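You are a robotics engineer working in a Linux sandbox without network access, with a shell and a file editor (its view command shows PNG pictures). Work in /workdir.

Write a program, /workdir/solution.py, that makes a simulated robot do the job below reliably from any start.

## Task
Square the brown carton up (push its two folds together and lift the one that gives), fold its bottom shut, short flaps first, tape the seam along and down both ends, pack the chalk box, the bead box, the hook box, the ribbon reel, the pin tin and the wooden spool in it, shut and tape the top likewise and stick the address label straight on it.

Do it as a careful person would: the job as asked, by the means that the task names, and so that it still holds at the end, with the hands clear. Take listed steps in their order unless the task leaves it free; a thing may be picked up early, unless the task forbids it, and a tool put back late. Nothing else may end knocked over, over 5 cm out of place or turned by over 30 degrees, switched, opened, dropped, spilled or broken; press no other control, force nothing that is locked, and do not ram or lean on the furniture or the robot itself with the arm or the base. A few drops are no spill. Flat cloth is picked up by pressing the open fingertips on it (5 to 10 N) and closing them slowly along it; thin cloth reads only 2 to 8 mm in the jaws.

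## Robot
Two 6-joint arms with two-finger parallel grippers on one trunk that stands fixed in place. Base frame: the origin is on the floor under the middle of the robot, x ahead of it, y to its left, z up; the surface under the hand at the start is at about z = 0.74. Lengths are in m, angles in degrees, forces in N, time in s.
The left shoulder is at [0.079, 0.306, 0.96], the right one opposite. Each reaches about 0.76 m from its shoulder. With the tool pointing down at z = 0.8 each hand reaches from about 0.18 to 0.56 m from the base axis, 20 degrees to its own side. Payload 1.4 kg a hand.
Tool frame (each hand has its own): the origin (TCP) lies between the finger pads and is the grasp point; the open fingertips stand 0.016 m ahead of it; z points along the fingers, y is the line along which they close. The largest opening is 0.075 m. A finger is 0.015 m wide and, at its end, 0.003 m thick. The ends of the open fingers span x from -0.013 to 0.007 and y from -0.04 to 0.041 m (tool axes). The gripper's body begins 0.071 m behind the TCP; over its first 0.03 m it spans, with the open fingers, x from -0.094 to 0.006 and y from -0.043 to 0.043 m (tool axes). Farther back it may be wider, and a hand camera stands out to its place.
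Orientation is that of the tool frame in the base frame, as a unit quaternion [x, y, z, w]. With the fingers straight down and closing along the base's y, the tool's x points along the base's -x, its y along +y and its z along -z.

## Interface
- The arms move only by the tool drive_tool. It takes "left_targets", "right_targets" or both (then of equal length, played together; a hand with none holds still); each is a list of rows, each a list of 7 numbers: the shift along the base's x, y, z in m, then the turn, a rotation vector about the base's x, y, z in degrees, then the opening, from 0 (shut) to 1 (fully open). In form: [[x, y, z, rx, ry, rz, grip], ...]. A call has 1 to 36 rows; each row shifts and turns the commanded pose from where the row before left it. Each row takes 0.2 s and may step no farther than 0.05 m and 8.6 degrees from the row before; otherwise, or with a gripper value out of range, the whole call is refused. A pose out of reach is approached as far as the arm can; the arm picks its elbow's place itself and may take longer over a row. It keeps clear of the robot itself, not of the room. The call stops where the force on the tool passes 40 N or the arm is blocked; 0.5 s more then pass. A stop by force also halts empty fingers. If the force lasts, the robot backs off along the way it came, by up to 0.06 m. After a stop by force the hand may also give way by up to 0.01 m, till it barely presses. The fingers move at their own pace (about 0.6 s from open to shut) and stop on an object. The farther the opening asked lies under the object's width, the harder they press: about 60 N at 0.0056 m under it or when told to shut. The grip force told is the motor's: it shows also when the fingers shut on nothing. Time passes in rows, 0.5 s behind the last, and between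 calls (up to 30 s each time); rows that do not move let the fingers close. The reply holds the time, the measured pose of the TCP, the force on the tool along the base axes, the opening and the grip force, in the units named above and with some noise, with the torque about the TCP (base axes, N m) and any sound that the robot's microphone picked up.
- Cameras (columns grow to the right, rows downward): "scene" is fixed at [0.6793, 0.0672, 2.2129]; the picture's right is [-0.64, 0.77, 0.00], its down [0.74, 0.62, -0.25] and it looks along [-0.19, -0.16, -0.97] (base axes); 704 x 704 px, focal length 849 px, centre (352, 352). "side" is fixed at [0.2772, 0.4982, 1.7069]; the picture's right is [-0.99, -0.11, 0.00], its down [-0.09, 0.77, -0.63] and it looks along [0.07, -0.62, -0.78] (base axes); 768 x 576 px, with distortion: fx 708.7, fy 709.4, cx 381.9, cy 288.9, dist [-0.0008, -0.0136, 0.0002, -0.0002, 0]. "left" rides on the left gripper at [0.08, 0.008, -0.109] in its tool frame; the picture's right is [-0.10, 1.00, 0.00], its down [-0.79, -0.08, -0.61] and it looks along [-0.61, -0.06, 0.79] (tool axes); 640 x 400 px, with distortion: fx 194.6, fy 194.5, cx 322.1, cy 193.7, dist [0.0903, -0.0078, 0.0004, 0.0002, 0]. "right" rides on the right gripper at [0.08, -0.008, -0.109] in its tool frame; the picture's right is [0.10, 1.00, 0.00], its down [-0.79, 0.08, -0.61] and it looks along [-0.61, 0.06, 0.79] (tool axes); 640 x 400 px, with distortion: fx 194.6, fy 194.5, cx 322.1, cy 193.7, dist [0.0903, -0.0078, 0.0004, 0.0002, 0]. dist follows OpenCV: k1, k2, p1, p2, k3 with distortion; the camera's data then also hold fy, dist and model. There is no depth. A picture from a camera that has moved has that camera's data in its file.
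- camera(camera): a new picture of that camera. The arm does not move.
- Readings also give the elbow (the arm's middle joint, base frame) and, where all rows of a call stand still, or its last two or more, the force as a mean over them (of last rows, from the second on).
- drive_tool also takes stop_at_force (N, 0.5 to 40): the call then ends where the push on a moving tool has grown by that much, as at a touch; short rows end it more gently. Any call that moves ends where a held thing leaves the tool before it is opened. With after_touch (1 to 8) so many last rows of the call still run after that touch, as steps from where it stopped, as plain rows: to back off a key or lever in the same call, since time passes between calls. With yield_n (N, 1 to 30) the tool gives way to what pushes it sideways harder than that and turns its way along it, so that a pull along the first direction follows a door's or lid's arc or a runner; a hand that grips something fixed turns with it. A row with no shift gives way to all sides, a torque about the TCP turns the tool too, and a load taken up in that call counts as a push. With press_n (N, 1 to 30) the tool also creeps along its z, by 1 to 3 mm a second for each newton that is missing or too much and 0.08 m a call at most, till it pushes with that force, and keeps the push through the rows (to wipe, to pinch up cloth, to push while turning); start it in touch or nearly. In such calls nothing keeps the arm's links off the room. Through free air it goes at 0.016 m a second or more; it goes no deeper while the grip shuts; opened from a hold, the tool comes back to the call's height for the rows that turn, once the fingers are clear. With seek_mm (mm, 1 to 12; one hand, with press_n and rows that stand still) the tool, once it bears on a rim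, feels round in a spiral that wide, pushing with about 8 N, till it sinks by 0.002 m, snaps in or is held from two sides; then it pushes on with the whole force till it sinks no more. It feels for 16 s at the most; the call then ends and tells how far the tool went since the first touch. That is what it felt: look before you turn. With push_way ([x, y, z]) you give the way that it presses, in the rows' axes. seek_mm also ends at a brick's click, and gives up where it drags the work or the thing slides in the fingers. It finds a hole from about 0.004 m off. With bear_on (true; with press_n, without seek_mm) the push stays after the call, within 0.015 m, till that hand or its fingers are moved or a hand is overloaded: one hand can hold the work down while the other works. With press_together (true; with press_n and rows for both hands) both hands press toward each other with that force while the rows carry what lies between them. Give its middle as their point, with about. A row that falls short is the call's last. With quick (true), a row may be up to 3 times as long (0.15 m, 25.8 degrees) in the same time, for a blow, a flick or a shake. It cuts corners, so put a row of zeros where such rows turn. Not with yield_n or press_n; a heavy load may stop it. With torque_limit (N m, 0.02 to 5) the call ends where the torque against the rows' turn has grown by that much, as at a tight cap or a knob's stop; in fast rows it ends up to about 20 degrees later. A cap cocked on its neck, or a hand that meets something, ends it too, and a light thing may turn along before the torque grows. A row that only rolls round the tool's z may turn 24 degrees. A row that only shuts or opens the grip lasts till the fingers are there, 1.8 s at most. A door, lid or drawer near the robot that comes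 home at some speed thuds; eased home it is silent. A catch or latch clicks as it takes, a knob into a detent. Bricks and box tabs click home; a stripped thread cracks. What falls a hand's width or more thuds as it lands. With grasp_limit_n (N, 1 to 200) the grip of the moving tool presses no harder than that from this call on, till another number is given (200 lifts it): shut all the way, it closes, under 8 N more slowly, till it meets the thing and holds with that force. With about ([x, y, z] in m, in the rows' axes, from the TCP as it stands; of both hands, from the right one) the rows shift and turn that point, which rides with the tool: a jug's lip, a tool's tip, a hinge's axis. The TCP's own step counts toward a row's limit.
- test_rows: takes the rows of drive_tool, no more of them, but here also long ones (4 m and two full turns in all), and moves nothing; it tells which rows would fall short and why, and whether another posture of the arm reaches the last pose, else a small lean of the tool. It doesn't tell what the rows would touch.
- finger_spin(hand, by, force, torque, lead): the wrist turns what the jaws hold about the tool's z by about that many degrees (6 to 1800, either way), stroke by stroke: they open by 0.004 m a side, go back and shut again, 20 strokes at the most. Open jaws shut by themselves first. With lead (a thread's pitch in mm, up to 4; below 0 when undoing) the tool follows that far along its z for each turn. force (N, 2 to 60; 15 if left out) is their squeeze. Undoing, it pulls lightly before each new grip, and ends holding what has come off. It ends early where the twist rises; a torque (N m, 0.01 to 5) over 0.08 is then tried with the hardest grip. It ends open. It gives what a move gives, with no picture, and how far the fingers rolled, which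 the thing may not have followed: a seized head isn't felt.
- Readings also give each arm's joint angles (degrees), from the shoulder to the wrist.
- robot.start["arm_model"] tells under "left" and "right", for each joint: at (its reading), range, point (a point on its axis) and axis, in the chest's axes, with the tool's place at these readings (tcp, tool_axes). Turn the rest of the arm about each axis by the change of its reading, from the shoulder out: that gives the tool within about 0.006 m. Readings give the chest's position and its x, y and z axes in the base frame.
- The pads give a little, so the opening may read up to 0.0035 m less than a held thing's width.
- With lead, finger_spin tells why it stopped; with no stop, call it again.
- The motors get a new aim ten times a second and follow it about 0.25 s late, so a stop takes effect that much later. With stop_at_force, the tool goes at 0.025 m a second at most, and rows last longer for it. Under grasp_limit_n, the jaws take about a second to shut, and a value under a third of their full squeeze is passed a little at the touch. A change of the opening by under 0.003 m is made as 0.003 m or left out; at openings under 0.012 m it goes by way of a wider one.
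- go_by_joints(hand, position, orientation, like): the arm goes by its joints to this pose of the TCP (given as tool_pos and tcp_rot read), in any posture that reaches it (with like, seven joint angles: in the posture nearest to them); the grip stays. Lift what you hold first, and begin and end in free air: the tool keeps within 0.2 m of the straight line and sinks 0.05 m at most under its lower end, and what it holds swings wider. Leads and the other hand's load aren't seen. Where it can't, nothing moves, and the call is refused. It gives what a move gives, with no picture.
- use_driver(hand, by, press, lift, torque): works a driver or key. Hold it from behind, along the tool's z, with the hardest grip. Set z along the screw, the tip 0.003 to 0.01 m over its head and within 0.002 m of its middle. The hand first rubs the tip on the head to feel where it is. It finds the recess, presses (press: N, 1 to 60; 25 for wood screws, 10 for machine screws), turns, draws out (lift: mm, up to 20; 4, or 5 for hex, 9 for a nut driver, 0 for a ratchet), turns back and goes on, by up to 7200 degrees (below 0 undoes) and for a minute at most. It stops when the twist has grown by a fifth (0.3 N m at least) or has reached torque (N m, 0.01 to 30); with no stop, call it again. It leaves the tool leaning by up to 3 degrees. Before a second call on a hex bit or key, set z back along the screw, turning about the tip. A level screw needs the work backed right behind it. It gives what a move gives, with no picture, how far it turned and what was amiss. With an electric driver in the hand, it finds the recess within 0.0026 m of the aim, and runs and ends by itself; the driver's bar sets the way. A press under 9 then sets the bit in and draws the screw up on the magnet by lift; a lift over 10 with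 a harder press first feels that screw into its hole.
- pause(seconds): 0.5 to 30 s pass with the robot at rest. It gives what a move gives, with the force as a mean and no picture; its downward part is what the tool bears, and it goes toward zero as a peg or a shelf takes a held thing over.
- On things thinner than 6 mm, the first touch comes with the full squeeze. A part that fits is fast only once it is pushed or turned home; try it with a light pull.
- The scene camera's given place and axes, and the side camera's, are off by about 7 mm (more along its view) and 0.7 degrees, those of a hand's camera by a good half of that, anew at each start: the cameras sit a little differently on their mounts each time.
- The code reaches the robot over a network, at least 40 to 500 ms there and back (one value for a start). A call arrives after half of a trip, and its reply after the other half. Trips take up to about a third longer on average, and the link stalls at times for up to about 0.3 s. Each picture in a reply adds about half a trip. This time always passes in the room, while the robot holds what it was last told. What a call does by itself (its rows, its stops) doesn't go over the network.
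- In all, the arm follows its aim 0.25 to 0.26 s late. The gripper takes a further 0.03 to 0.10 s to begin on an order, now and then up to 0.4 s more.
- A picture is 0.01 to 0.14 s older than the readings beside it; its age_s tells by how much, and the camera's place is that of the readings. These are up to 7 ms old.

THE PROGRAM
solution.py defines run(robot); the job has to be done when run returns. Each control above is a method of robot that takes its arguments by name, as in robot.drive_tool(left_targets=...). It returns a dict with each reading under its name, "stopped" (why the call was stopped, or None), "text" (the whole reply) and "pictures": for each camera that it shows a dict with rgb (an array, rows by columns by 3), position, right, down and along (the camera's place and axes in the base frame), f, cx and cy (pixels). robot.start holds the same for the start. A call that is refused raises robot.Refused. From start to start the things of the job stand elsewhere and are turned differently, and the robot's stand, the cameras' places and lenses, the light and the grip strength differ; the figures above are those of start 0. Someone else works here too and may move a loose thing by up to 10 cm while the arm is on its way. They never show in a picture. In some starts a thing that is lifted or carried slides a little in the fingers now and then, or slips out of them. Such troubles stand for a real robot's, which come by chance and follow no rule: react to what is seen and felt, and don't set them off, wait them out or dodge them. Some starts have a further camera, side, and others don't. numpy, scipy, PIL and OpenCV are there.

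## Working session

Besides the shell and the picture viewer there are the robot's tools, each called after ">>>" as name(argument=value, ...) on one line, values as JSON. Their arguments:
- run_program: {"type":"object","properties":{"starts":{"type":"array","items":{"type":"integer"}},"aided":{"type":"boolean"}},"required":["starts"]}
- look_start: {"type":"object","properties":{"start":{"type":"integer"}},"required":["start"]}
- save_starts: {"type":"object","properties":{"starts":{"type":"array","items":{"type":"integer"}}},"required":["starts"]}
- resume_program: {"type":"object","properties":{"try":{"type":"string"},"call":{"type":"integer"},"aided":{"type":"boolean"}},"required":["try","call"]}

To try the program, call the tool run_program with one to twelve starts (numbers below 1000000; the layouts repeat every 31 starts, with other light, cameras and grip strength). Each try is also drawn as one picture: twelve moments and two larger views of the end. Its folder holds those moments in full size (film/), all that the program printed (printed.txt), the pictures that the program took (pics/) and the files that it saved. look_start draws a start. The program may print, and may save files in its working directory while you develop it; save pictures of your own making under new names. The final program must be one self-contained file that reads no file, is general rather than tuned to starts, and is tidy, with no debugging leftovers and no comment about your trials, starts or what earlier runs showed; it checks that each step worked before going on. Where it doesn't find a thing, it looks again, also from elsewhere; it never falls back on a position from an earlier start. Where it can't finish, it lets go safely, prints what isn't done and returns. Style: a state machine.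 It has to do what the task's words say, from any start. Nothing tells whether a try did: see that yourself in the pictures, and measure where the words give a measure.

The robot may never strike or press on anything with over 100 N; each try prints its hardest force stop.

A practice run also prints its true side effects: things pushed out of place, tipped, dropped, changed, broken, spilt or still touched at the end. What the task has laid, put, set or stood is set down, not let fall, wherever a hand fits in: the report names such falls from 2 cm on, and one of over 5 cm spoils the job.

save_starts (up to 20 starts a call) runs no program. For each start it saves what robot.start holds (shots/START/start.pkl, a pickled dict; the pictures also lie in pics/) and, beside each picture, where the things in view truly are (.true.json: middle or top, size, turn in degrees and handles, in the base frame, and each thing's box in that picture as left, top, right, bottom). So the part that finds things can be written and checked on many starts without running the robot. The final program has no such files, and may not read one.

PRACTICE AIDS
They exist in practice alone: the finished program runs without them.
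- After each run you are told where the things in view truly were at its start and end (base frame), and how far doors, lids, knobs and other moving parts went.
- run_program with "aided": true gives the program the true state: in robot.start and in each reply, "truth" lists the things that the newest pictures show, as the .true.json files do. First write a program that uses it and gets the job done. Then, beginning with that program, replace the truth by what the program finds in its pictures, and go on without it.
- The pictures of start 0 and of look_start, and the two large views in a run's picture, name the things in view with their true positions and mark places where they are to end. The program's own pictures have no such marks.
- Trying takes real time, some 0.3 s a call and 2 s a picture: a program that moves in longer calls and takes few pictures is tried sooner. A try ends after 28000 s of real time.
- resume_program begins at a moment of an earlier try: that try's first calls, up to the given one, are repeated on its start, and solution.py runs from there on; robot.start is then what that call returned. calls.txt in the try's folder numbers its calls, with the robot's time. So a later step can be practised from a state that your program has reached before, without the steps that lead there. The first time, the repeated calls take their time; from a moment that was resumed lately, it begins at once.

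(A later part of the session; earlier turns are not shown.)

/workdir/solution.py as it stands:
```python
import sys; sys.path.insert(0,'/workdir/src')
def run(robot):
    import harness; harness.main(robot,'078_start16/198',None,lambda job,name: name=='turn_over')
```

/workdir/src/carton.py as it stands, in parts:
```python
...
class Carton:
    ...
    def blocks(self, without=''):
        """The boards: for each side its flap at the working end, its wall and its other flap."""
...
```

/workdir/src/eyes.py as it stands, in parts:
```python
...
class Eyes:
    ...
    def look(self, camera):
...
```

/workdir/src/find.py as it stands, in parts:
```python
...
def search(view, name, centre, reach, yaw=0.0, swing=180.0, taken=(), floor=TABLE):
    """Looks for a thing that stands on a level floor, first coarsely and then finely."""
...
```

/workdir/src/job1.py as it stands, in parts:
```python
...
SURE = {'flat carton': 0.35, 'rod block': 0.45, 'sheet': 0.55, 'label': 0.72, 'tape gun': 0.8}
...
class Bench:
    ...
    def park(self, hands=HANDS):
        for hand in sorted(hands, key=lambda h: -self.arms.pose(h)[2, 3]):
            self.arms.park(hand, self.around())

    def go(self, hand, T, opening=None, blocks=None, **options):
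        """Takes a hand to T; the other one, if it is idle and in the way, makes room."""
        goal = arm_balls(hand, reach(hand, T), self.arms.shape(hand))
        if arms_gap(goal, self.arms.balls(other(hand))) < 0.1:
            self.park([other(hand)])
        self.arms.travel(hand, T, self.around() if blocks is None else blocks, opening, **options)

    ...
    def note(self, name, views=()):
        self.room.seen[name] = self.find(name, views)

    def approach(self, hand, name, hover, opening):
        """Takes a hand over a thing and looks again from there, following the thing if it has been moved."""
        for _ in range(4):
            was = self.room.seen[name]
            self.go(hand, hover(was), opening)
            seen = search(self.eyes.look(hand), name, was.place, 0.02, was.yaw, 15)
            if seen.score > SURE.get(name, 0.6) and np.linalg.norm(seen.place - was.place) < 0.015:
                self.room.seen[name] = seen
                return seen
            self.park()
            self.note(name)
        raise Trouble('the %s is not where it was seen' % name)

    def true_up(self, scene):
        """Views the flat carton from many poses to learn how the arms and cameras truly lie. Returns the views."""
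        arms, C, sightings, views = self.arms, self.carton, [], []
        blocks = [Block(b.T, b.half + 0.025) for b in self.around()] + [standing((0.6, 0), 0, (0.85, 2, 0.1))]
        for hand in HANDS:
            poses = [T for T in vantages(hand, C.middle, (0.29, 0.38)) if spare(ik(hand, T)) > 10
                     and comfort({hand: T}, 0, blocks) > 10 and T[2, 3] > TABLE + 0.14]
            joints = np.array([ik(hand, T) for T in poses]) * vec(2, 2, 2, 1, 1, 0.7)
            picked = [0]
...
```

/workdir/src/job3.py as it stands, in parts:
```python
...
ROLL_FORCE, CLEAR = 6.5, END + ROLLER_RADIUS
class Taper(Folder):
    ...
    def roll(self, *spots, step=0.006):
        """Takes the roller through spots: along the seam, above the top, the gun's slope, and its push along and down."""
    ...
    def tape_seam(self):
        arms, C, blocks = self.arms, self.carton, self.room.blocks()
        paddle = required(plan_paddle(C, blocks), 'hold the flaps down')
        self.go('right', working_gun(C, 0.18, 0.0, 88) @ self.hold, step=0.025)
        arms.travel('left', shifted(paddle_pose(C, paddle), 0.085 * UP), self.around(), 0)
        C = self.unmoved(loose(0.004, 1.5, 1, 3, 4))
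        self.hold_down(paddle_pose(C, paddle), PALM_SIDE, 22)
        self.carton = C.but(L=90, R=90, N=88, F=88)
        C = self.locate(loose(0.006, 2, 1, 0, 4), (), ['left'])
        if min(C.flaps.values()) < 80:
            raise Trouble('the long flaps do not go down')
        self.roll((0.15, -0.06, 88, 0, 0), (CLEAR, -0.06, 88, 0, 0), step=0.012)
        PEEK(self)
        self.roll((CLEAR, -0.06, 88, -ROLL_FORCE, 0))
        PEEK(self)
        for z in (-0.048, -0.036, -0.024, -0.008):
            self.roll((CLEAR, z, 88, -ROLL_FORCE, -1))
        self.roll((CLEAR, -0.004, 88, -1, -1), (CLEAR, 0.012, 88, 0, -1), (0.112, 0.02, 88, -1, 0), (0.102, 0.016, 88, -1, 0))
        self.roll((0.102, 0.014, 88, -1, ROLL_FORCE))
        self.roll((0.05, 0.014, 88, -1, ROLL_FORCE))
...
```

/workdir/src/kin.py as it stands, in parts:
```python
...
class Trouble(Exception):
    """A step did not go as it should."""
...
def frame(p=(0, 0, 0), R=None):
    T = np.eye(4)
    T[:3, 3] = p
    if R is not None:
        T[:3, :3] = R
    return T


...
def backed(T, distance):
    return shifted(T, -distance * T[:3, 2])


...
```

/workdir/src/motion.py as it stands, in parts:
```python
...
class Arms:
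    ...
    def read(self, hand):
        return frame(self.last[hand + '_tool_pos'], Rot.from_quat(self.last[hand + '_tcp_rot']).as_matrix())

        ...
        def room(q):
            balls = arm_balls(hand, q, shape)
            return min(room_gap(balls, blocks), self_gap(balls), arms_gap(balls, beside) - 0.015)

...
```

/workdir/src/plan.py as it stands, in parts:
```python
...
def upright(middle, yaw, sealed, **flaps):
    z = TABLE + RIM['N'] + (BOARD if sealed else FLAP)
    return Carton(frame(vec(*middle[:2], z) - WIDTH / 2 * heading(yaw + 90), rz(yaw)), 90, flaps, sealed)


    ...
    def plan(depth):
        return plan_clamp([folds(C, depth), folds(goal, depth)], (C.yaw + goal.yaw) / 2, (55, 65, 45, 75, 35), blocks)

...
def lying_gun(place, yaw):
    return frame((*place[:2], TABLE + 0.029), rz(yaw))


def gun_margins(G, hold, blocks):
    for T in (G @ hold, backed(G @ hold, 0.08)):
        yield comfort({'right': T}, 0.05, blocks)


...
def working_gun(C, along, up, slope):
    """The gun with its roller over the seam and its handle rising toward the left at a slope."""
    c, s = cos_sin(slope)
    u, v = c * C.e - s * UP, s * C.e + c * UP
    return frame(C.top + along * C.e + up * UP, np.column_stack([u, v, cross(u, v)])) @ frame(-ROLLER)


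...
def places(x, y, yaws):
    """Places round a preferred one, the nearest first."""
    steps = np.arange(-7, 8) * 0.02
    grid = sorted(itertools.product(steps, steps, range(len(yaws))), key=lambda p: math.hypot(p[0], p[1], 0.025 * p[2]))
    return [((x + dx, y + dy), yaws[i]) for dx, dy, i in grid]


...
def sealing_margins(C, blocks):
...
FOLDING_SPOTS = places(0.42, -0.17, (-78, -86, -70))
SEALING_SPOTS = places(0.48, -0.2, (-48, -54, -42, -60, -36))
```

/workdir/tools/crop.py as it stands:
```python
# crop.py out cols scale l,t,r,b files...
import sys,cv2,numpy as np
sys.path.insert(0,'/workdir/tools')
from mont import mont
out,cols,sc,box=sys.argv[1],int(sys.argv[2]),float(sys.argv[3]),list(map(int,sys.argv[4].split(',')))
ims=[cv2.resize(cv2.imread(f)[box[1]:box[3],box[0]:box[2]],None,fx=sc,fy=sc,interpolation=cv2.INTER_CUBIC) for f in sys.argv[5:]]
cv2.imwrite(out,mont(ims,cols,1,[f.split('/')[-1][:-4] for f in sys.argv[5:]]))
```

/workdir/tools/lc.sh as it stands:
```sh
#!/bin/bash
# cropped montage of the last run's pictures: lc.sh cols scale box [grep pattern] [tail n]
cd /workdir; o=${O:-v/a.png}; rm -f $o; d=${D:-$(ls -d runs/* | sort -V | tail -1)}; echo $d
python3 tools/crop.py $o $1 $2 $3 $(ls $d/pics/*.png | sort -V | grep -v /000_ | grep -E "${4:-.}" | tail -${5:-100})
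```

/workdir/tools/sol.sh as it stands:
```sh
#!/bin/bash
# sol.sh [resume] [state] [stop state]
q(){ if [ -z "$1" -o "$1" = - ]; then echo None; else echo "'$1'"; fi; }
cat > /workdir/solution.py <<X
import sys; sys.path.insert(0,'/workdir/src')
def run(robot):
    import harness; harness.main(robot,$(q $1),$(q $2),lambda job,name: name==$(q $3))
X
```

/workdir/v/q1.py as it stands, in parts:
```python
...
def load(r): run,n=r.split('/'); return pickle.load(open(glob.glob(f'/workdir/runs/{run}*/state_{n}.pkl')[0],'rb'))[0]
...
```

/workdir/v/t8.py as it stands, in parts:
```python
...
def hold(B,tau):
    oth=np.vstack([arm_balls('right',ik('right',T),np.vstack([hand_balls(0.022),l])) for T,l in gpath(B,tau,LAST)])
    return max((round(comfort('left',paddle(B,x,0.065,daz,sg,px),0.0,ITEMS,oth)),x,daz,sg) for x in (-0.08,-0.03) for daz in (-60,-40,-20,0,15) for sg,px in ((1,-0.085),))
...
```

View /workdir/v/a.png

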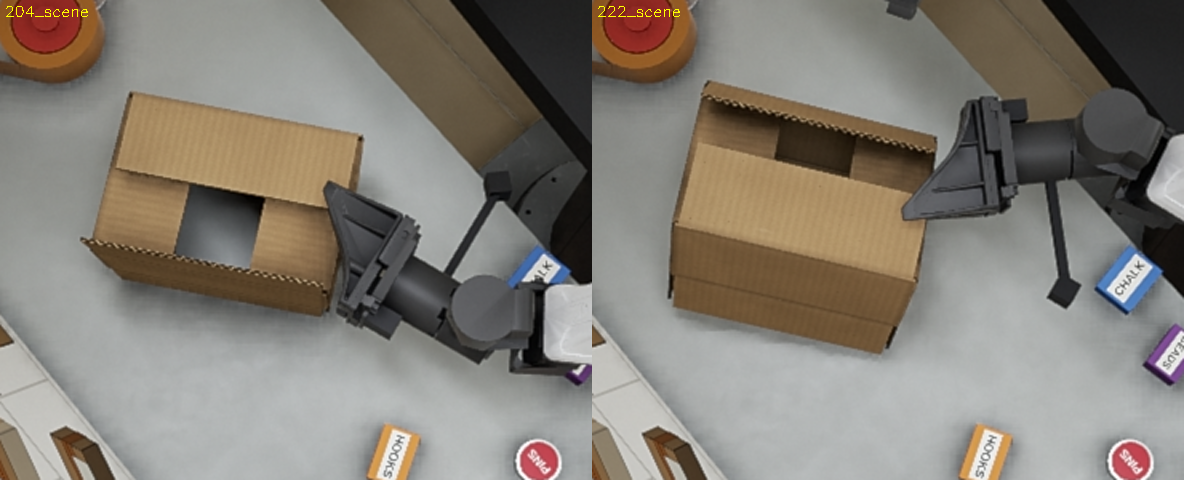

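>>> resume_program(try="078_start16", call=198, aided=true)

```text
start 16: the program ran to its end; ended at 395 s after 20 calls; force stops 0; side effects: none; picture: runs/079_start16/film.png
truly, at the start (base frame, m): brown carton middle [0.431, -0.122, 0.742], turned -86.0 degrees; chalk box middle [0.266, 0.022, 0.752], turned -166.0 degrees; brown carton inside top [0.387, -0.125, 0.818], turned -86.0 degrees; bead box middle [0.279, 0.111, 0.757], turned 15.0 degrees; hook box middle [0.496, 0.079, 0.75], turned 34.0 degrees; ribbon reel middle [0.31, 0.235, 0.754], turned 18.0 degrees; pin tin middle [0.382, 0.17, 0.753], turned -86.0 degrees; wooden spool middle [0.418, 0.228, 0.76], turned -174.0 degrees; address label middle [0.594, 0.14, 0.815], turned -86.0 degrees; brown carton left bottom flap middle [0.344, -0.093, 0.748], turned to 0.0 degrees (shut 90.0, open 0.0); brown carton front bottom flap middle [0.343, -0.128, 0.742], turned to 0.0 degrees (shut 90.0, open 0.0); spool rod middle [0.377, 0.305, 0.794], turned -86.0 degrees; brown carton left wall middle [0.429, -0.087, 0.748], turned to 2.0 degrees (shut 90.0, open 0.0); brown carton back bottom flap middle [0.353, -0.278, 0.751], turned to 0.0 degrees (shut 90.0, open 0.0); cone holder middle [0.284, 0.294, 0.757], turned -86.0 degrees; spool rod middle [0.418, 0.308, 0.794], turned -86.0 degrees
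truly, at the end (base frame, m): brown carton middle [0.432, -0.256, 0.866], turned -43.0 degrees; chalk box middle [0.266, 0.022, 0.752], turned -166.0 degrees; brown carton inside top [0.485, -0.2, 0.911], turned -43.0 degrees; bead box middle [0.279, 0.111, 0.757], turned 15.0 degrees; hook box middle [0.496, 0.079, 0.75], turned 34.0 degrees; ribbon reel middle [0.31, 0.235, 0.754], turned 18.0 degrees; pin tin middle [0.382, 0.17, 0.753], turned -86.0 degrees; wooden spool middle [0.418, 0.228, 0.76], turned -174.0 degrees; address label middle [0.594, 0.14, 0.815], turned -86.0 degrees; brown carton front bottom flap middle [0.45, -0.237, 0.945], turned to 42.8 degrees (shut 90.0, open 0.0); spool rod middle [0.377, 0.305, 0.794], turned -86.0 degrees; spool rod middle [0.418, 0.308, 0.794], turned -86.0 degrees; cone holder middle [0.276, 0.413, 0.757], turned -86.0 degrees; brown carton left bottom flap middle [0.432, -0.153, 0.914], turned to 89.5 degrees (shut 90.0, open 0.0); cone holder middle [0.28, 0.354, 0.757], turned -86.0 degrees; cone holder middle [0.272, 0.473, 0.757], turned -86.0 degrees
truly, parts that move: brown carton left bottom flap turns from 90 (shut) to 0 (open) degrees: 0 at the start, 0 to 163.2 on the way, 89.5 at the end; brown carton front bottom flap turns from 90 (shut) to 0 (open) degrees: 0 at the start, -1.5 to 83.8 on the way, 42.8 at the end; brown carton left wall turns from 90 (shut) to 0 (open) degrees: 2 at the start, 2 to 92.4 on the way, 87.4 at the end; brown carton back bottom flap turns from 90 (shut) to 0 (open) degrees: 0 at the start, -1.5 to 69.4 on the way, 34.7 at the end; brown carton right bottom flap turns from 90 (shut) to 0 (open) degrees: 67.5 at the start, 67.5 to 164.3 on the way, 88.8 at the end; brown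 carton left top flap turns from 90 (shut) to 0 (open) degrees: 0 at the start, 0 to 0 on the way, 0 at the end; brown carton right wall turns from 90 (shut) to 0 (open) degrees: 87.2 at the start, 86.7 to 87.4 on the way, 87.4 at the end; brown carton back wall turns from 90 (shut) to 0 (open) degrees: 92.8 at the start, 87.6 to 93.3 on the way, 92.6 at the end
== take_gun call 198 t0 cpu0
    rest [ 0.3777 -0.5312] 30.0
  see@200 tape gun right 0.80 [ 0 -1] 0
  see@203 tape gun scene 0.91 [2 7] -2
  see@205 tape gun right 0.78 [ 0 -1] 0
  see@207 tape gun scene 0.91 [2 7] -2
  see@209 tape gun right 0.78 [ 0 -1] 0
  see@211 tape gun scene 0.91 [2 7] -2
  see@213 tape gun right 0.78 [ 0 -1] 1
  see@215 tape gun scene 0.91 [2 7] -2
    self.lift_gun(PLAIN_HOLD)
    ~~~~~~~~~~~~~^^^^^^^^^^^^
  File "/workdir/src/job3.py", line 14, in lift_gun
    seen = self.approach('right', 'tape gun', lambda seen: backed(lying_gun(seen.place, seen.yaw) @ hold, 0.1), 0.055)
  File "/workdir/src/job1.py", line 99, in approach
    raise Trouble('the %s is not where it was seen' % name)
kin.Trouble: the tape gun is not where it was seen

END call 218 t392 cpu10 mem142 [0.432, -0.256, 0.866] y-43.0 t90 fB43 lB90
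```

```bash
cd /workdir && python - <<'E'
p='src/job1.py'; s=open(p).read()
old=s[s.index("    def approach"):s.index("    def true_up")]
new='''    def approach(self, hand, name, hover, opening):
        """Takes a hand over a thing and looks again from there, following the thing if it has been moved."""
        for _ in range(4):
            was = self.room.seen[name]
            self.go(hand, hover(was), opening)
            seen = search(self.eyes.look(hand), name, was.place, 0.03, was.yaw, 15)
            if seen.score < 0.75 * SURE.get(name, 0.6):
                self.park()
                self.note(name)
                continue
            self.room.seen[name] = seen
            if np.linalg.norm(seen.place - was.place) < 0.012:
                return seen
        raise Trouble('the %s is not where it was seen' % name)

'''
s=s.replace(old,new); open(p,'w').write(s)
E
```

```text
(no output)
```

>>> resume_program(try="078_start16", call=198, aided=true)

```text
start 16: the program ran to its end; ended at 382 s after 23 calls; force stops 0; side effects: np gun is still touched; picture: runs/080_start16/film.png
truly, at the start (base frame, m): brown carton middle [0.431, -0.122, 0.742], turned -86.0 degrees; chalk box middle [0.266, 0.022, 0.752], turned -166.0 degrees; brown carton inside top [0.387, -0.125, 0.818], turned -86.0 degrees; bead box middle [0.279, 0.111, 0.757], turned 15.0 degrees; hook box middle [0.496, 0.079, 0.75], turned 34.0 degrees; ribbon reel middle [0.31, 0.235, 0.754], turned 18.0 degrees; pin tin middle [0.382, 0.17, 0.753], turned -86.0 degrees; wooden spool middle [0.418, 0.228, 0.76], turned -174.0 degrees; address label middle [0.594, 0.14, 0.815], turned -86.0 degrees; brown carton left bottom flap middle [0.344, -0.093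, 0.748], turned to 0.0 degrees (shut 90.0, open 0.0); brown carton front bottom flap middle [0.343, -0.128, 0.742], turned to 0.0 degrees (shut 90.0, open 0.0); spool rod middle [0.377, 0.305, 0.794], turned -86.0 degrees; brown carton left wall middle [0.429, -0.087, 0.748], turned to 2.0 degrees (shut 90.0, open 0.0); brown carton back bottom flap middle [0.353, -0.278, 0.751], turned to 0.0 degrees (shut 90.0, open 0.0); cone holder middle [0.284, 0.294, 0.757], turned -86.0 degrees; spool rod middle [0.418, 0.308, 0.794], turned -86.0 degrees
truly, at the end (base frame, m): brown carton middle [0.432, -0.256, 0.866], turned -43.0 degrees; chalk box middle [0.266, 0.022, 0.752], turned -166.0 degrees; brown carton inside top [0.485, -0.2, 0.911], turned -43.0 degrees; bead box middle [0.279, 0.111, 0.757], turned 15.0 degrees; hook box middle [0.496, 0.079, 0.75], turned 34.0 degrees; ribbon reel middle [0.31, 0.235, 0.754], turned 18.0 degrees; pin tin middle [0.382, 0.17, 0.753], turned -86.0 degrees; wooden spool middle [0.418, 0.228, 0.76], turned -174.0 degrees; address label middle [0.594, 0.14, 0.815], turned -86.0 degrees; red tape gun middle [0.454, -0.473, 0.816], turned 30.0 degrees; brown carton left bottom flap middle [0.432, -0.153, 0.914], turned to 89.5 degrees (shut 90.0, open 0.0); brown carton left wall middle [0.406, -0.125, 0.866], turned to 87.4 degrees (shut 90.0, open 0.0); brown carton back bottom flap middle [0.527, -0.164, 0.949], turned to 34.7 degrees (shut 90.0, open 0.0); brown carton front bottom flap middle [0.45, -0.237, 0.945], turned to 42.8 degrees (shut 90.0, open 0.0); brown carton back wall middle [0.542, -0.148, 0.866], turned to 92.6 degrees (shut 90.0, open 0.0); brown carton front top flap middle [0.433, -0.255, 0.778],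 turned to 1.4 degrees (shut 90.0, open 0.0)
truly, parts that move: brown carton left bottom flap turns from 90 (shut) to 0 (open) degrees: 0 at the start, 0 to 89.5 on the way, 89.5 at the end; brown carton front bottom flap turns from 90 (shut) to 0 (open) degrees: 0 at the start, 0 to 42.8 on the way, 42.8 at the end; brown carton left wall turns from 90 (shut) to 0 (open) degrees: 2 at the start, 2 to 87.4 on the way, 87.4 at the end; brown carton back bottom flap turns from 90 (shut) to 0 (open) degrees: 0 at the start, 0 to 34.7 on the way, 34.7 at the end; brown carton right bottom flap turns from 90 (shut) to 0 (open) degrees: 88.8 at the start, 88.8 to 88.8 on the way, 88.8 at the end; brown carton back wall turns from 90 (shut) to 0 (open) degrees: 92.6 at the start, 92.6 to 92.6 on the way, 92.6 at the end; brown carton left top flap turns from 90 (shut) to 0 (open) degrees: 0 at the start, 0 to 0 on the way, 0 at the end; brown carton front top flap turns from 90 (shut) to 0 (open) degrees: 1.4 at the start, 1.4 to 1.4 on the way, 1.4 at the end
== take_gun call 198 t0 cpu0
    rest [ 0.3777 -0.5312] 30.0
  see@200 tape gun right 0.79 [ 0 -1] 1
  peek@203 [1 0 0] y-43.0 t90 sk87 bB35 fB43 lB90 
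  peek@205 [1 0 0] y-43.0 t90 sk87 bB35 fB43 lB90 gun err(uvw) [ 3 -1 -3] y15.0 t0 | est y15 t1
  peek@208 [1 0 0] y-43.0 t90 sk87 bB35 fB43 fT1 lB90 gun err(uvw) [ 3  0 -1] y29.0 t1 | est y29 t1
  see@213 tape gun right 0.63 [-3 -4] 1
  peek@216 [1 0 0] y-43.0 t90 sk87 bB35 fB43 fT1 lB90 
  peek@218 [1 0 0] y-43.0 t90 sk87 bB35 fB43 fT1 lB90 gun err(uvw) [ 8  2 -1] y30.0 t0 | est y30 t1
== tape call 218 t380 cpu2
    ~~~~~~~^^^^^^^^^^^^^^^^^^^^^^^^^^^^^^^^^^^^^^^^^^^^^^^^^^^^^^^^^^^^^^^^
  File "/workdir/src/job1.py", line 33, in go
    goal = arm_balls(hand, reach(hand, T), self.arms.shape(hand))
                           ~~~~~^^^^^^^^^
  File "/workdir/src/kin.py", line 186, in reach
    raise Trouble('a pose is out of the reach of the %s arm' % hand)
kin.Trouble: a pose is out of the reach of the right arm

END call 221 t380 cpu2 mem133 [0.432, -0.256, 0.866] y-43.0 t90 sk87 bB35 fB43 fT1 lB90
```

```bash
cd /workdir && cat v/q1.py; tools/lc.sh 2 1 0,0,640,400 'right' 7 >/dev/null; cat > v/s1.py <<'E'
import sys; sys.path[:0]=['/workdir/src','/workdir/v']
from q1 import *
job=load('080_start16/218')
bl=job.room.blocks()
for yaw in (-40,-48,-56,-64):
  print('yaw',yaw)
  for x in (0.42,0.44,0.46,0.48,0.50):
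    row=[]
    for y in (-0.26,-0.22,-0.18,-0.14):
        C=upright((x,y),yaw,False)
        m=list(sealing_margins(C,bl))
        row.append(' '.join('%3d'%max(-99,min(99,a)) for a in m))
    print(x,' | '.join(row))
E
python v/s1.py
```

```text
import sys,pickle,glob; sys.path.insert(0,'/workdir/src')
from job import *
np.set_printoptions(precision=3,suppress=True,linewidth=200)
def load(r): run,n=r.split('/'); return pickle.load(open(glob.glob(f'/workdir/runs/{run}*/state_{n}.pkl')[0],'rb'))[0]
if __name__=='__main__':
    j=load('076_start4/30'); B=j.room.blocks(); C=j.carton
    m,G=squaring_place(C,j.room,B); m,(R,d)=plan_slide(C,G,B); print(m,R,d)
    T=tipped(folds(C,d)['left'],R['left']); b=arm_balls('left',ik('left',T),hand_balls(0)); print(T[:3,3],(distances(b[:,:3],B)-b[:,3])[:28])
yaw -40
0.42  28   9  24 -25   1  19   9 |  31  24  24 -26   1  19  24 |  34  31  25 -27   1  19  31 |  38  32  25 -28   1  19  32
0.44  25  18  24 -10   5  19  18 |  31  23  24 -13   5  19  23 |  34  30  25 -14   5  19  30 |  38  36  25 -16   4  19  31
0.46  14  18  24   6  16  14  18 |  28  23  25   3  16  19  23 |  35  30  25   0  11  19  30 |  38  38  26  -3   6  19  30
0.48 -99  18  25  23  21 -99  18 |  17  24  25  17  16  17  24 |  27  31  26  11  13  19  31 |  33  38  26   7   9  19  29
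0.5 -99  19  23  26  23 -99  19 | -34  25  25  23  18 -34  25 |  14  31  26  17  16  14  31 |  23  39  26  16  12  19  28
yaw -48
0.42  31  26  25 -10   5  19  26 |  35  30  26 -13   5  19  30 |  38  29  26 -16   5  19  27 |  43  28  27 -28   4  19  24
0.44  32  26  26   6  16  19  26 |  35  33  26   3  15  19  30 |  39  32  27   0  11  19  26 |  43  31  27 -12   6  19  23
0.46  33  26  26  19  19  19  26 |  36  33  27  13  16  19  29 |  40  36  27   8  13  19  25 |  44  34  28   4   9  19  22
0.48  27  26  26  24  22  19  26 |  36  33  27  18  17  19  28 |  40  39  27  16  16  19  25 |  44  37  28  11  12  19  22
0.5  16  28  25  26  24  16  19 |  28  35  27  20  19  19  27 |  36  42  28  16  16  19  24 |  41  40  28  12  15  19  21
yaw -56
0.42  35  28  27  10  16  19  26 |  39  26  28   6  16  19  23 |  44  25  28   3  11  19  21 |  49  24  29 -20   7  19  11
0.44  36  31  28  16  19  19  25 |  40  29  28  11  16  19  22 |  44  28  28   7  14  19  16 |  49  27  29  -4  10  19   7
0.46  37  35  28  20  21  19  28 |  41  33  28  16  16  19  22 |  45  31  29  12  16  19  15 |  50  29  29   6  13  19   4
0.48  38  37  28  22  24  19  28 |  41  36  29  16  19  19  27 |  46  34  29  14  16  19  15 |  50  32  30   8  16  19   1
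0.5  37  38  25  24  26  19  15 |  42  39  29  18  22  19  20 |  46  36  29  16  17  19  14 |  50  34  30  10  16  19   0
yaw -64
0.42  40  25  29  15  19  19  21 |  44  23  29  10  16  19   9 |  49  22  30   4  15  19  -3 |  55  21  31 -11  12  19 -18
0.44  41  28  29  17  22  19  17 |  45  26  30  14  17  19   7 |  50  24  30   8  16  19  -7 |  56  23  31   3  15  19 -23
0.46  42  30  30  19  24  19   5 |  46  28  30  16  20  19   1 |  51  26  31  10  16  19  -8 |  56  25  31   5  16  19 -26
0.48  43  33  30  21  26  19 -31 |  47  31  30  16  23  19  -5 |  52  29  31  12  19  19 -14 |  57  27  32   7  16  19 -27
0.5  44  36  23  23  26  19 -99 |  48  33  31  18  25  19 -99 |  52  31  31  15  22  19 -25 |  57  29  32  10  18  19 -33
```

View /workdir/v/a.png

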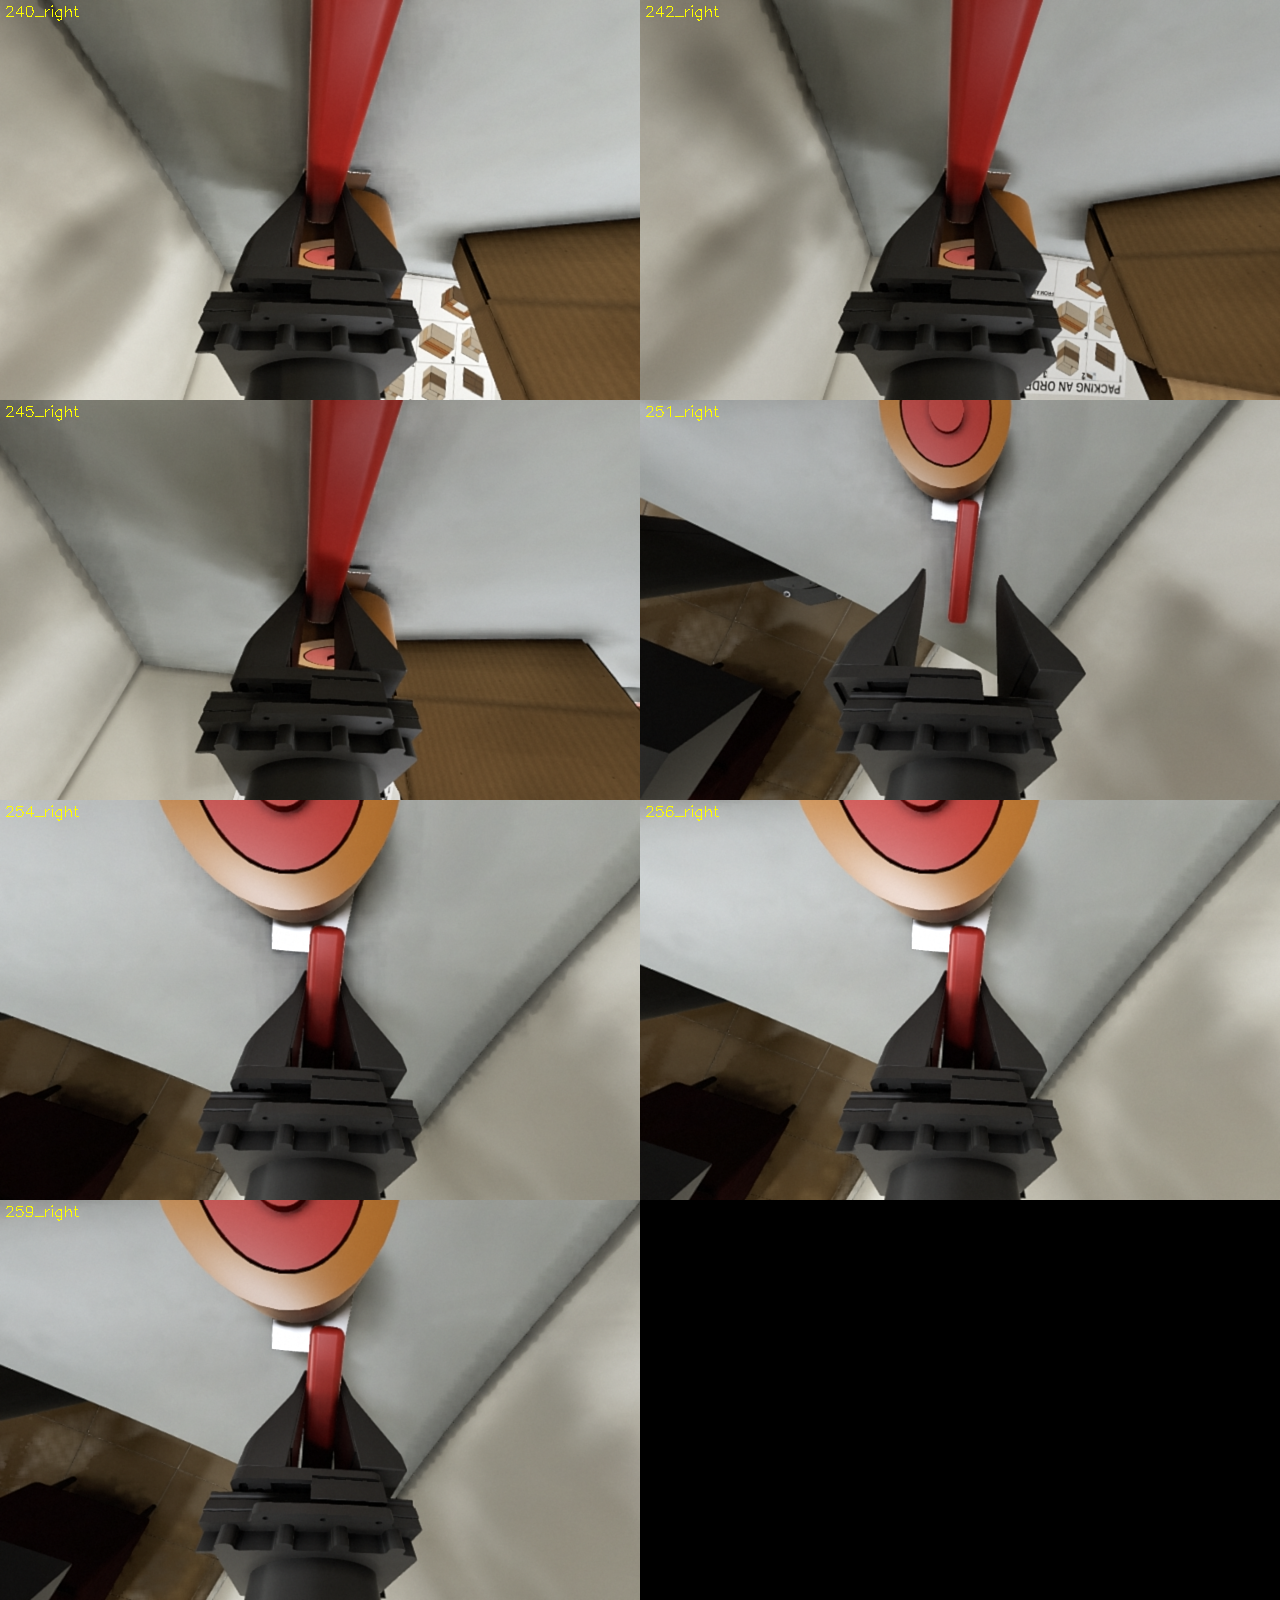

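```bash
cd /workdir && cat src/vision.py src/calib.py
```

```text
from carton import *


# ---------------------------------------------------------------- pictures

def ramp(x, low, high):
    return np.clip((x - low) / (high - low), 0.0, 1.0)


class View:
    """A picture, its camera's lens and pose, and its colours with the cast taken out."""

    def __init__(self, picture):
        R = axes(picture['along'], picture['down'])
        self.T = frame(picture['position'], R)
        self.focal = vec(picture['f'], picture.get('fy', picture['f']))
        self.centre = vec(picture['cx'], picture['cy']) - 0.5
        self.dist = np.array(picture.get('dist', np.zeros(5)), float)
        self.size = vec(*picture['rgb'].shape[1::-1])
        self.log = np.log(cv2.GaussianBlur(picture['rgb'].astype(np.float32), (0, 0), 0.7) + 8)
        r, g, b = cv2.split(self.log)
        self.light, warm, green = (r + g + b) / 3, r - b, g - (r + b) / 2
        plain = (self.light > np.median(self.light) - 0.2) & (np.abs(warm - 0.12) < 0.33) & (np.abs(green) < 0.12)
        if plain.sum() < 500:
            self.warm, self.green, self.level = warm - 0.1, green, 5.0
        else:
            self.warm, self.green = warm - np.percentile(warm[plain], 30), green - np.median(green[plain])
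            self.level = float(np.median(self.light[plain]))
        self.light = self.light - self.level
        self.hidden = np.zeros((0, 4))
        self.spread = np.full(6, 1e-6)
        self.pivot = self.T[:3, 3]

    def pixels(self, P, T=None):
        d = apply(inv(self.T if T is None else T), P)
        z = np.maximum(d[..., 2], 1e-3)
        x, y = d[..., 0] / z, d[..., 1] / z
        k1, k2, p1, p2, k3 = self.dist
        r2 = np.minimum(x * x + y * y, 5.0)
        f = 1 + r2 * (k1 + r2 * (k2 + r2 * k3))
        uv = np.stack([x * f + 2 * p1 * x * y + p2 * (r2 + 2 * x * x), y * f + p1 * (r2 + 2 * y * y) + 2 * p2 * x * y], -1)
        return uv * self.focal + self.centre

    def rays(self, uv):
        xy = cv2.undistortPoints(((np.asarray(uv, float) - self.centre) / self.focal).reshape(-1, 1, 2), np.eye(3), self.dist)
        d = np.column_stack([xy[:, 0], np.ones(len(xy))]) @ self.T[:3, :3].T
        return d / np.linalg.norm(d, axis=1, keepdims=True)

    def shows(self, P, border=2):
        """Which of the points lie in the picture and not behind the robot."""
        uv = self.pixels(P)
        ok = ((uv > border) & (uv < self.size - 1 - border)).all(axis=-1)
        d, c = P - self.T[:3, 3], self.hidden[:, :3] - self.T[:3, 3]
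        far = np.linalg.norm(d, axis=1, keepdims=True)
        along = d / far @ c.T
        behind = ((c * c).sum(axis=1) - along ** 2 < self.hidden[:, 3] ** 2) & (along > 0) & (along < far)
        return ok & ~behind.any(axis=1)

    @staticmethod
    def read(image, uv):
        uv = np.asarray(uv, np.float32)
        return cv2.remap(image, uv[..., 0], uv[..., 1], cv2.INTER_LINEAR, borderMode=cv2.BORDER_REPLICATE)

    def brown(self):
        return (ramp(self.warm, 0.2, 0.42) * ramp(self.green, -0.12, -0.05)).astype(np.float32)

    def black(self):
        return (ramp(-self.light, 0.55, 0.85) * ramp(-self.warm, -0.45, -0.3)).astype(np.float32)


# ---------------------------------------------------------------- fitting a shape to the edges in pictures

def first_hits(origin, rays, blocks):
    """For each ray: how far the nearest block is, the normal of the face met and whether that is a board's rim."""
    R = np.array([b.T[:3, :3] for b in blocks])
    half = np.array([b.half for b in blocks])
    o = np.array([(origin - b.T[:3, 3]) @ b.T[:3, :3] for b in blocks])[:, None]
    d = rays @ R
    d = np.where(np.abs(d) < 1e-9, 1e-9, d)
    near, far = (-np.sign(d) * half[:, None] - o) / d, (np.sign(d) * half[:, None] - o) / d
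    enter = near.max(axis=2)
    enter = np.where((enter < far.min(axis=2)) & (enter > 0), enter, 9.0)
    which, each = enter.argmin(axis=0), np.arange(len(rays))
    axis = near[which, each].argmax(axis=1)
    return enter[which, each], R[which, :, axis], (half[which, axis] > 0.005) & (half[which].min(axis=1) < 0.005)


FREE, STEP, RIM_EDGE, CREASE = range(4)


class Outline:
    """Points on those edges of some blocks that a view should show, and the picture across each of them."""

    def __init__(self, view, blocks, step):
        eye, rows = view.T[:3, 3], []
        for i, block in enumerate(blocks):
            o = (eye - block.T[:3, 3]) @ block.T[:3, :3]
            for a in np.flatnonzero(block.half > 0.005):
                b, c = sorted({0, 1, 2} - {a}, key=lambda k: -block.half[k])
                for sb, sc in ((1, 1), (1, -1), (-1, 1), (-1, -1)):
                    faces = int(sb * o[b] > block.half[b]) + int(sc * o[c] > block.half[c])
                    if not faces:
                        continue
                    p, out = np.zeros((40, 3)), np.zeros(3)
                    p[:, a], p[:, b], p[:, c] = np.linspace(-0.92, 0.92, 40), sb, sc
                    out[b], out[c] = sb, sc if faces == 1 else -sc
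                    p *= block.half
                    uv = view.pixels(apply(block.T, p))
                    walked = np.cumsum(np.linalg.norm(np.diff(uv, axis=0, prepend=uv[:1]), axis=1)) / step + 0.5
                    p = p[np.diff(np.floor(walked), prepend=0) > 0]
                    tail = [*block.T[:3, a], *(block.T[:3, :3] @ out), i, len(rows), faces]
                    rows.append(np.column_stack([p, apply(block.T, p), np.tile(tail, (len(p), 1))]))
        rows = np.vstack(rows)
        rows = rows[view.shows(rows[:, 3:6], 4)]
        P, along, out = rows[:, 3:6], rows[:, 6:9], rows[:, 9:12]
        far = np.linalg.norm(P - eye, axis=1)
        ray = (P - eye) / far[:, None]
        aside = np.cross(ray, along)
        aside *= (np.sign((aside * out).sum(axis=1)) / (np.linalg.norm(aside, axis=1) + 1e-9))[:, None]
        pixel, wide = 1 / view.focal[0], np.maximum(0.008 / far, 2.5 / view.focal[0])[:, None]
        (_, face, _), (_, _, broad_rim), (inner, _, on_rim), (next_to, _, to_rim), (outer, _, _), (farther, next_face, _) = (
            first_hits(eye, ray + s * aside, blocks) for s in (-wide, -pixel, -0.1 * pixel, 0.1 * pixel, 1.8 * pixel, wide))
        drop = np.abs(((eye + farther[:, None] * (ray + wide * aside) - P) * face).sum(axis=1))
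        in_line = np.abs((face * next_face).sum(axis=1)) > 0.9
        joined = (np.abs(next_to - far) < 0.002) & ~to_rim & ~on_rim
        beside, _, rim_beside = first_hits(eye, ray + pixel * aside, blocks)
        hinged = np.sum([distances(P, [block]) < 0.0045 for block in blocks], axis=0) > 1
        kind = np.select([(rows[:, 14] == 1) & (outer > 8), in_line & joined & (farther < 8),
                          (rows[:, 14] == 2) & rim_beside & (beside < 8) & ~hinged, (farther < 8) & (~in_line | (drop > 0.02))],
                         [FREE, CREASE, RIM_EDGE, STEP], -1)
        grounded = P[:, 2] < TABLE + 0.002
        keep = (inner > far - 0.002) & (outer > far - 0.012) & (kind >= 0) & ~(broad_rim & (P[:, 2] < TABLE + 0.008))
        self.local, self.block, self.kind = rows[keep, :3], rows[keep, 12].astype(int), kind[keep]
        self.edge = rows[keep, 13].astype(int)
        self.uv = view.pixels(P[keep])
        tangent = view.pixels(P[keep] + 0.001 * along[keep]) - self.uv
        normal = tangent[:, ::-1] * (1, -1) / (np.linalg.norm(tangent, axis=1, keepdims=True) + 1e-9)
        self.normal = normal * np.sign(((view.pixels(P[keep] + 0.001 * aside[keep]) - self.uv) * normal).sum(axis=1))[:, None]
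        self.slack = 0.5 + np.where((kind == STEP) | grounded, 0.002, 0.0006)[keep] * view.focal[0] / far[keep]

    def offsets(self, view, blocks, T):
        """How far each point moves outward in the picture with other blocks or another camera pose."""
        frames = np.array([b.T for b in blocks])[self.block]
        P = np.einsum('nij,nj->ni', frames[:, :3, :3], self.local) + frames[:, :3, 3]
        return ((view.pixels(P, T) - self.uv) * self.normal).sum(axis=1)

    def scores(self, view, own, black, reach):
        """For each point and each offset up to the reach: how much the picture there looks like its edge."""
        uv = self.uv[:, None] + np.arange(-reach - 4, reach + 5)[None, :, None] * self.normal[:, None]
        beside = 1.5 * (self.normal[:, ::-1] * (1, -1))[:, None]
        log = sum(view.read(view.log, uv + s * beside) for s in (-1, 0, 1)) / 3 - view.level
        colour, light, like, dark = np.exp(log / 2), log.mean(axis=2), view.read(own, uv), view.read(black, uv)

        def at(profile, k):
            return profile[:, 4 + k:profile.shape[1] - 4 + k]

        change = [np.linalg.norm(at(colour, k + 1) - at(colour, k - 1), axis=2) for k in (-1, 0, 1)]
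        sharp = (change[1] / (np.max(change, axis=0) + 1e-6)) ** 4 * ramp(change[1], 0.015, 0.09)
        dip = [at(light, k - 3) + at(light, k + 3) - 2 * at(light, k) for k in (-1, 0, 1)]
        lowest = ramp(dip[1] / (np.abs(dip).max(axis=0) + 1e-6), 0, 1) ** 4
        valley = lowest * ramp(np.minimum(at(light, -3), at(light, 3)) - at(light, 0), 0.015, 0.07)
        outside, robot = np.minimum(at(like, 3), at(like, 4)), np.minimum(at(dark, 2), at(dark, 4))
        fits = np.choose(self.kind[:, None], [
            sharp * (1 - 0.85 * outside) * (1 - 0.8 * robot), 0.5 * sharp * (1 - 0.5 * robot),
            0.7 * sharp * ramp(at(light, -2) - at(light, 1), 0.05, 0.3), 0.7 * valley * at(like, 3)])
        return fits * np.maximum(at(like, -2), at(like, -4))


def edge_lines(score, place, most=4):
    """The best straight lines through the scores of one edge: (gain, offset at each point, weights)."""
    n, reach = len(score), score.shape[1] // 2
    wide = np.maximum(score, 0.85 * cv2.dilate(score.astype(np.float32), np.ones((1, 3))))
    slopes = np.arange(-min(reach, 3 * n), min(reach, 3 * n) + 1)
    columns = np.rint(slopes[:, None] * place).astype(int)[:, :, None] + np.arange(2 * reach + 1) + reach
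    sums = np.pad(wide, ((0, 0), (reach, reach)))[np.arange(n)[None, :, None], columns].sum(axis=1).astype(np.float32)
    peaks = np.argwhere((sums >= cv2.dilate(sums, np.ones((7, 5)))) & (sums > max(1.2, 0.2 * n)))
    lines = []
    for i, j in sorted(peaks, key=lambda p: -sums[p[0], p[1]])[:most]:
        near = np.clip(columns[i, :, j, None] - reach + np.arange(-2, 3), 0, 2 * reach)
        weight = score[np.arange(n)[:, None], near] * (0.2, 0.9, 1, 0.9, 0.2) + 1e-6
        lines.append((sums[i, j] - 0.15 * n, (near * weight).sum(axis=1) / weight.sum(axis=1) - reach, weight.max(axis=1)))
    return lines


def agreeing(edges, start):
    """Picks for each edge the line, if any, that agrees best with the other edges and the guess.

    All is in units of the guess's spread. Gives the change and its covariance."""
    score, x, P = np.zeros(1), start[None], np.eye(len(start))[None]
    for J, place, slack, lines in sorted(edges, key=lambda e: -e[3][0][0]):
        options = [(score, x, P)]
        for gain, offset, weight in lines:
            lever = place - np.average(place, weights=weight)
            fit = np.array([weight / weight.sum(), weight * lever / math.sqrt(weight.sum() * (weight * lever ** 2).sum())])
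            fit *= math.sqrt(min(weight.sum(), 16) / 8) / slack
            H, z = fit @ J, fit @ offset
            PH = P @ H.T
            S = np.linalg.inv(H @ PH + np.eye(2))
            miss = z - x @ H.T
            cost = np.einsum('ni,nij,nj->n', miss, S, miss) - 0.3 * np.log(np.linalg.det(S))
            options.append((score + 1.5 * gain - cost / 2, x + np.einsum('nij,nj->ni', PH @ S, miss), P - PH @ S @ PH.transpose(0, 2, 1)))
        score, x, P = (np.concatenate(part) for part in zip(*options))
        best = np.argsort(-score)[:40]
        score, x, P = score[best], x[best], P[best]
    return x[0], P[0]


class Fit:
    """A shape and the poses of some cameras, each moved within its spread till the edges match the pictures.

    shape, moves (of the cameras), spread (what is left of the shape's), support (the share of
    its free outline that was found) and found (how many points of the outline were) are the result."""

    def __init__(self, shape, spread, views, colour=View.brown):
        self.guess, self.views, self.n = shape, views, len(spread)
        self.scale = np.concatenate([spread] + [v.spread for v in views])
        self.maps = [(colour(v), v.black()) for v in views]
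        x = np.zeros(len(self.scale))
        for share in (2.5, 1.2, 0.4, 0.0):
            edges = self.edges(x, share)
            change, P = agreeing(edges, -x)
            x = x + change
        self.edges(x, 0.0)
        self.shape, self.moves = self.unpack(x)
        self.spread = (np.sqrt(np.abs(np.diag(P))) * self.scale)[:self.n]
        self.strain, self.x, self.P = float(x @ x), x, P

    def unpack(self, x):
        x = x * self.scale
        parts = x[self.n:].reshape(-1, 6)
        return self.guess.nudged(x[:self.n]), [shifted(about(v.pivot, spin(d[3:])), d[:3]) for v, d in zip(self.views, parts)]

    def edges(self, x, share):
        """For each edge in each view: how its points move with x, and the lines that it may lie on."""
        shape, moves = self.unpack(x)
        blocks = shape.blocks()
        steps = []
        for i, step in enumerate(0.01 * np.eye(len(x))):
            other_shape, other_moves = self.unpack(x + step)
            steps.append((other_shape.blocks() if i < self.n else blocks, other_moves))
        edges, seen, self.found = [], [0.0], 0.0
        for k, given in enumerate(self.views):
            view = copy.copy(given)
            view.T = moves[k] @ given.T
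            view.hidden = np.column_stack([apply(moves[k], given.hidden[:, :3]), given.hidden[:, 3]])
            outline = Outline(view, blocks, 5.0)
            if len(outline.uv) < 3:
                continue
            J = np.column_stack([outline.offsets(view, b, m[k] @ given.T) for b, m in steps]) * 100
            reach = np.clip(share * np.linalg.norm(J, axis=1) + 2 * outline.slack + 1, 3, 50).astype(int)
            scores = outline.scores(view, *self.maps[k], reach.max())
            close = np.abs(np.arange(-reach.max(), reach.max() + 1)) <= 1.5 * outline.slack[:, None] + 0.5
            seen += list((scores * close).max(axis=1)[outline.kind == FREE])
            self.found += (scores * close).max(axis=1).sum()
            for edge in np.unique(outline.edge):
                i = np.flatnonzero(outline.edge == edge)
                if len(i) < 3:
                    continue
                place = np.linalg.norm(outline.uv[i] - outline.uv[i[0]], axis=1)
                place, r = 2 * place / place.max() - 1, reach[i].max()
                lines = edge_lines(scores[i, reach.max() - r:reach.max() + r + 1], place)
                if lines:
                    edges.append((J[i], place, outline.slack[i].mean(), lines))
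        self.support = float(np.mean(seen))
        return edges
from vision import *


# ---------------------------------------------------------------- from readings to true poses

class Truing:
    """How an arm's true pose differs from its readings.

    The numbers are the joints' offsets (6) and their sag in degrees per N m (5), the shift and turn
    of the arm's base (6) and those of the camera on its mount (6)."""

    USUAL = vec(0, 0.1, 0, 0, 0, 0, 0.05, 0.08, 0.5, 1.35, 0.3, 0, 0, 0, 0, -1.0, 0, 0, 0, 0, 0, 0, 0)
    SPREAD = vec(0.4, 0.4, 0.4, 2.5, 2.0, 2.0, 0.04, 0.06, 0.3, 0.3, 0.3,
                 0.002, 0.002, 0.002, 0.5, 0.5, 0.3, 0.003, 0.003, 0.003, 0.4, 0.4, 0.4)
    HOME = vec(0, 7, 103, 70, 0, 0)
    MASSES = [(1.4, (0, 0, 0.13)), (1.0, (0.12, 0, 0.05)), (0.45, (0.05, 0, 0.03)), (0.4, (0.02, 0, 0)),
              (0.45, (-0.035, 0, -0.1))]

    def __init__(self, hand, change=0.0):
        self.hand = hand
        x = self.USUAL + self.SPREAD * change
        self.offsets, self.sag = x[:6], np.r_[0, x[6:11]]
        read, bent = fk(hand, self.HOME)[:3, 3], fk(hand, self.HOME + self.bend(self.HOME))[:3, 3]
        self.base = shifted(about(bent, spin(x[14:17])), read - bent + x[11:14])
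        self.mount = frame(x[17:20], spin(x[20:]))

    def bend(self, q):
        points, ways = joint_axes(self.hand, q)
        torque = np.zeros(6)
        for n, (link, (mass, at)) in enumerate(zip(chain(self.hand, q), self.MASSES), 2):
            lever = apply(link, at) - points[:n]
            torque[:n] += 9.8 * mass * (lever[:, 0] * ways[:n, 1] - lever[:, 1] * ways[:n, 0])
        return self.offsets + self.sag * torque

    def true(self, T):
        q = reach(self.hand, T)
        return self.base @ fk(self.hand, q + self.bend(q))

    def read(self, T):
        q = reach(self.hand, inv(self.base) @ T)
        return fk(self.hand, np.clip(q - self.bend(q - self.bend(q)), Q_LOW - 1, Q_HIGH + 1))


def twist(M, p):
    """The shift of the point p and the turn that a motion makes."""
    return np.r_[apply(M, p) - p, rotvec(M[:3, :3])]


def calibrate(sightings, middle):
    """Finds both arms' truings, and the motion from where the flat carton was thought to lie to where it does.

    A sighting is a hand, its read pose, its pose as fitted to the carton's picture and that fit's covariance."""
    n = len(Truing.USUAL)
    weights = [np.linalg.cholesky(np.linalg.inv(P + np.diag([0.0008 ** 2] * 3 + [0.12 ** 2] * 3))).T
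               for _, _, _, P in sightings]

    def unpack(x):
        slide = shifted(about(middle, rz(1.5 * x[-1])), vec(0.015 * x[-3], 0.015 * x[-2], 0))
        return {h: Truing(h, x[i * n:i * n + n]) for i, h in enumerate(HANDS)}, slide

    def misses(x):
        truing, slide = unpack(x)
        return np.array([W @ twist(truing[h].true(read) @ truing[h].mount @ inv(slide @ seen), seen[:3, 3])
                         for (h, read, seen, _), W in zip(sightings, weights)])

    x = np.zeros(2 * n + 3)
    miss = misses(x)
    J = np.stack([(misses(step) - miss) / 0.2 for step in 0.2 * np.eye(len(x))], axis=-1)
    for k in range(7):
        trust = 1 / np.sqrt(1 + (k > 0) * (miss ** 2).sum(axis=1) / 25)
        A, b = (J * trust[:, None, None]).reshape(-1, len(x)), (miss * trust[:, None]).ravel()
        x -= np.linalg.solve(A.T @ A + np.eye(len(x)), A.T @ b + x)
        miss = misses(x)
    return *unpack(x), (miss ** 2).sum(axis=1)
```

```bash
cd /workdir && python - <<'E'
p='src/plan.py'; s=open(p).read()
s=s.replace('''def gun_margins(G, hold, blocks):
    for T in (G @ hold, backed(G @ hold, 0.08)):
''','''def over_gun(G, hold):
    """The pose above a lying gun from which the hand's camera sees all of it."""
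    return backed(G @ frame((0.1 * max(hold[0, 0], 0), 0, 0)) @ hold, 0.1)


def gun_margins(G, hold, blocks):
    for T in (G @ hold, backed(G @ hold, 0.07), over_gun(G, hold)):
''')
s=s.replace("places(0.48, -0.2, (-48, -54, -42, -60, -36))","places(0.475, -0.22, (-52, -57, -47, -62, -42))")
open(p,'w').write(s)
p='src/job3.py'; s=open(p).read()
s=s.replace("backed(lying_gun(seen.place, seen.yaw) @ hold, 0.1), 0.055)","over_gun(lying_gun(seen.place, seen.yaw), hold), 0.055)")
s=s.replace("working_gun(C, 0.18, 0.0, 88) @ self.hold","working_gun(C, 0.155, -0.055, 88) @ self.hold")
s=s.replace("self.roll((0.15, -0.06, 88, 0, 0), (CLEAR, -0.06, 88, 0, 0), step=0.012)","self.roll((CLEAR, -0.06, 88, 0, 0))")
open(p,'w').write(s)
E
tools/sol.sh 080_start16/218 - turn_over
```

```text
(no output)
```

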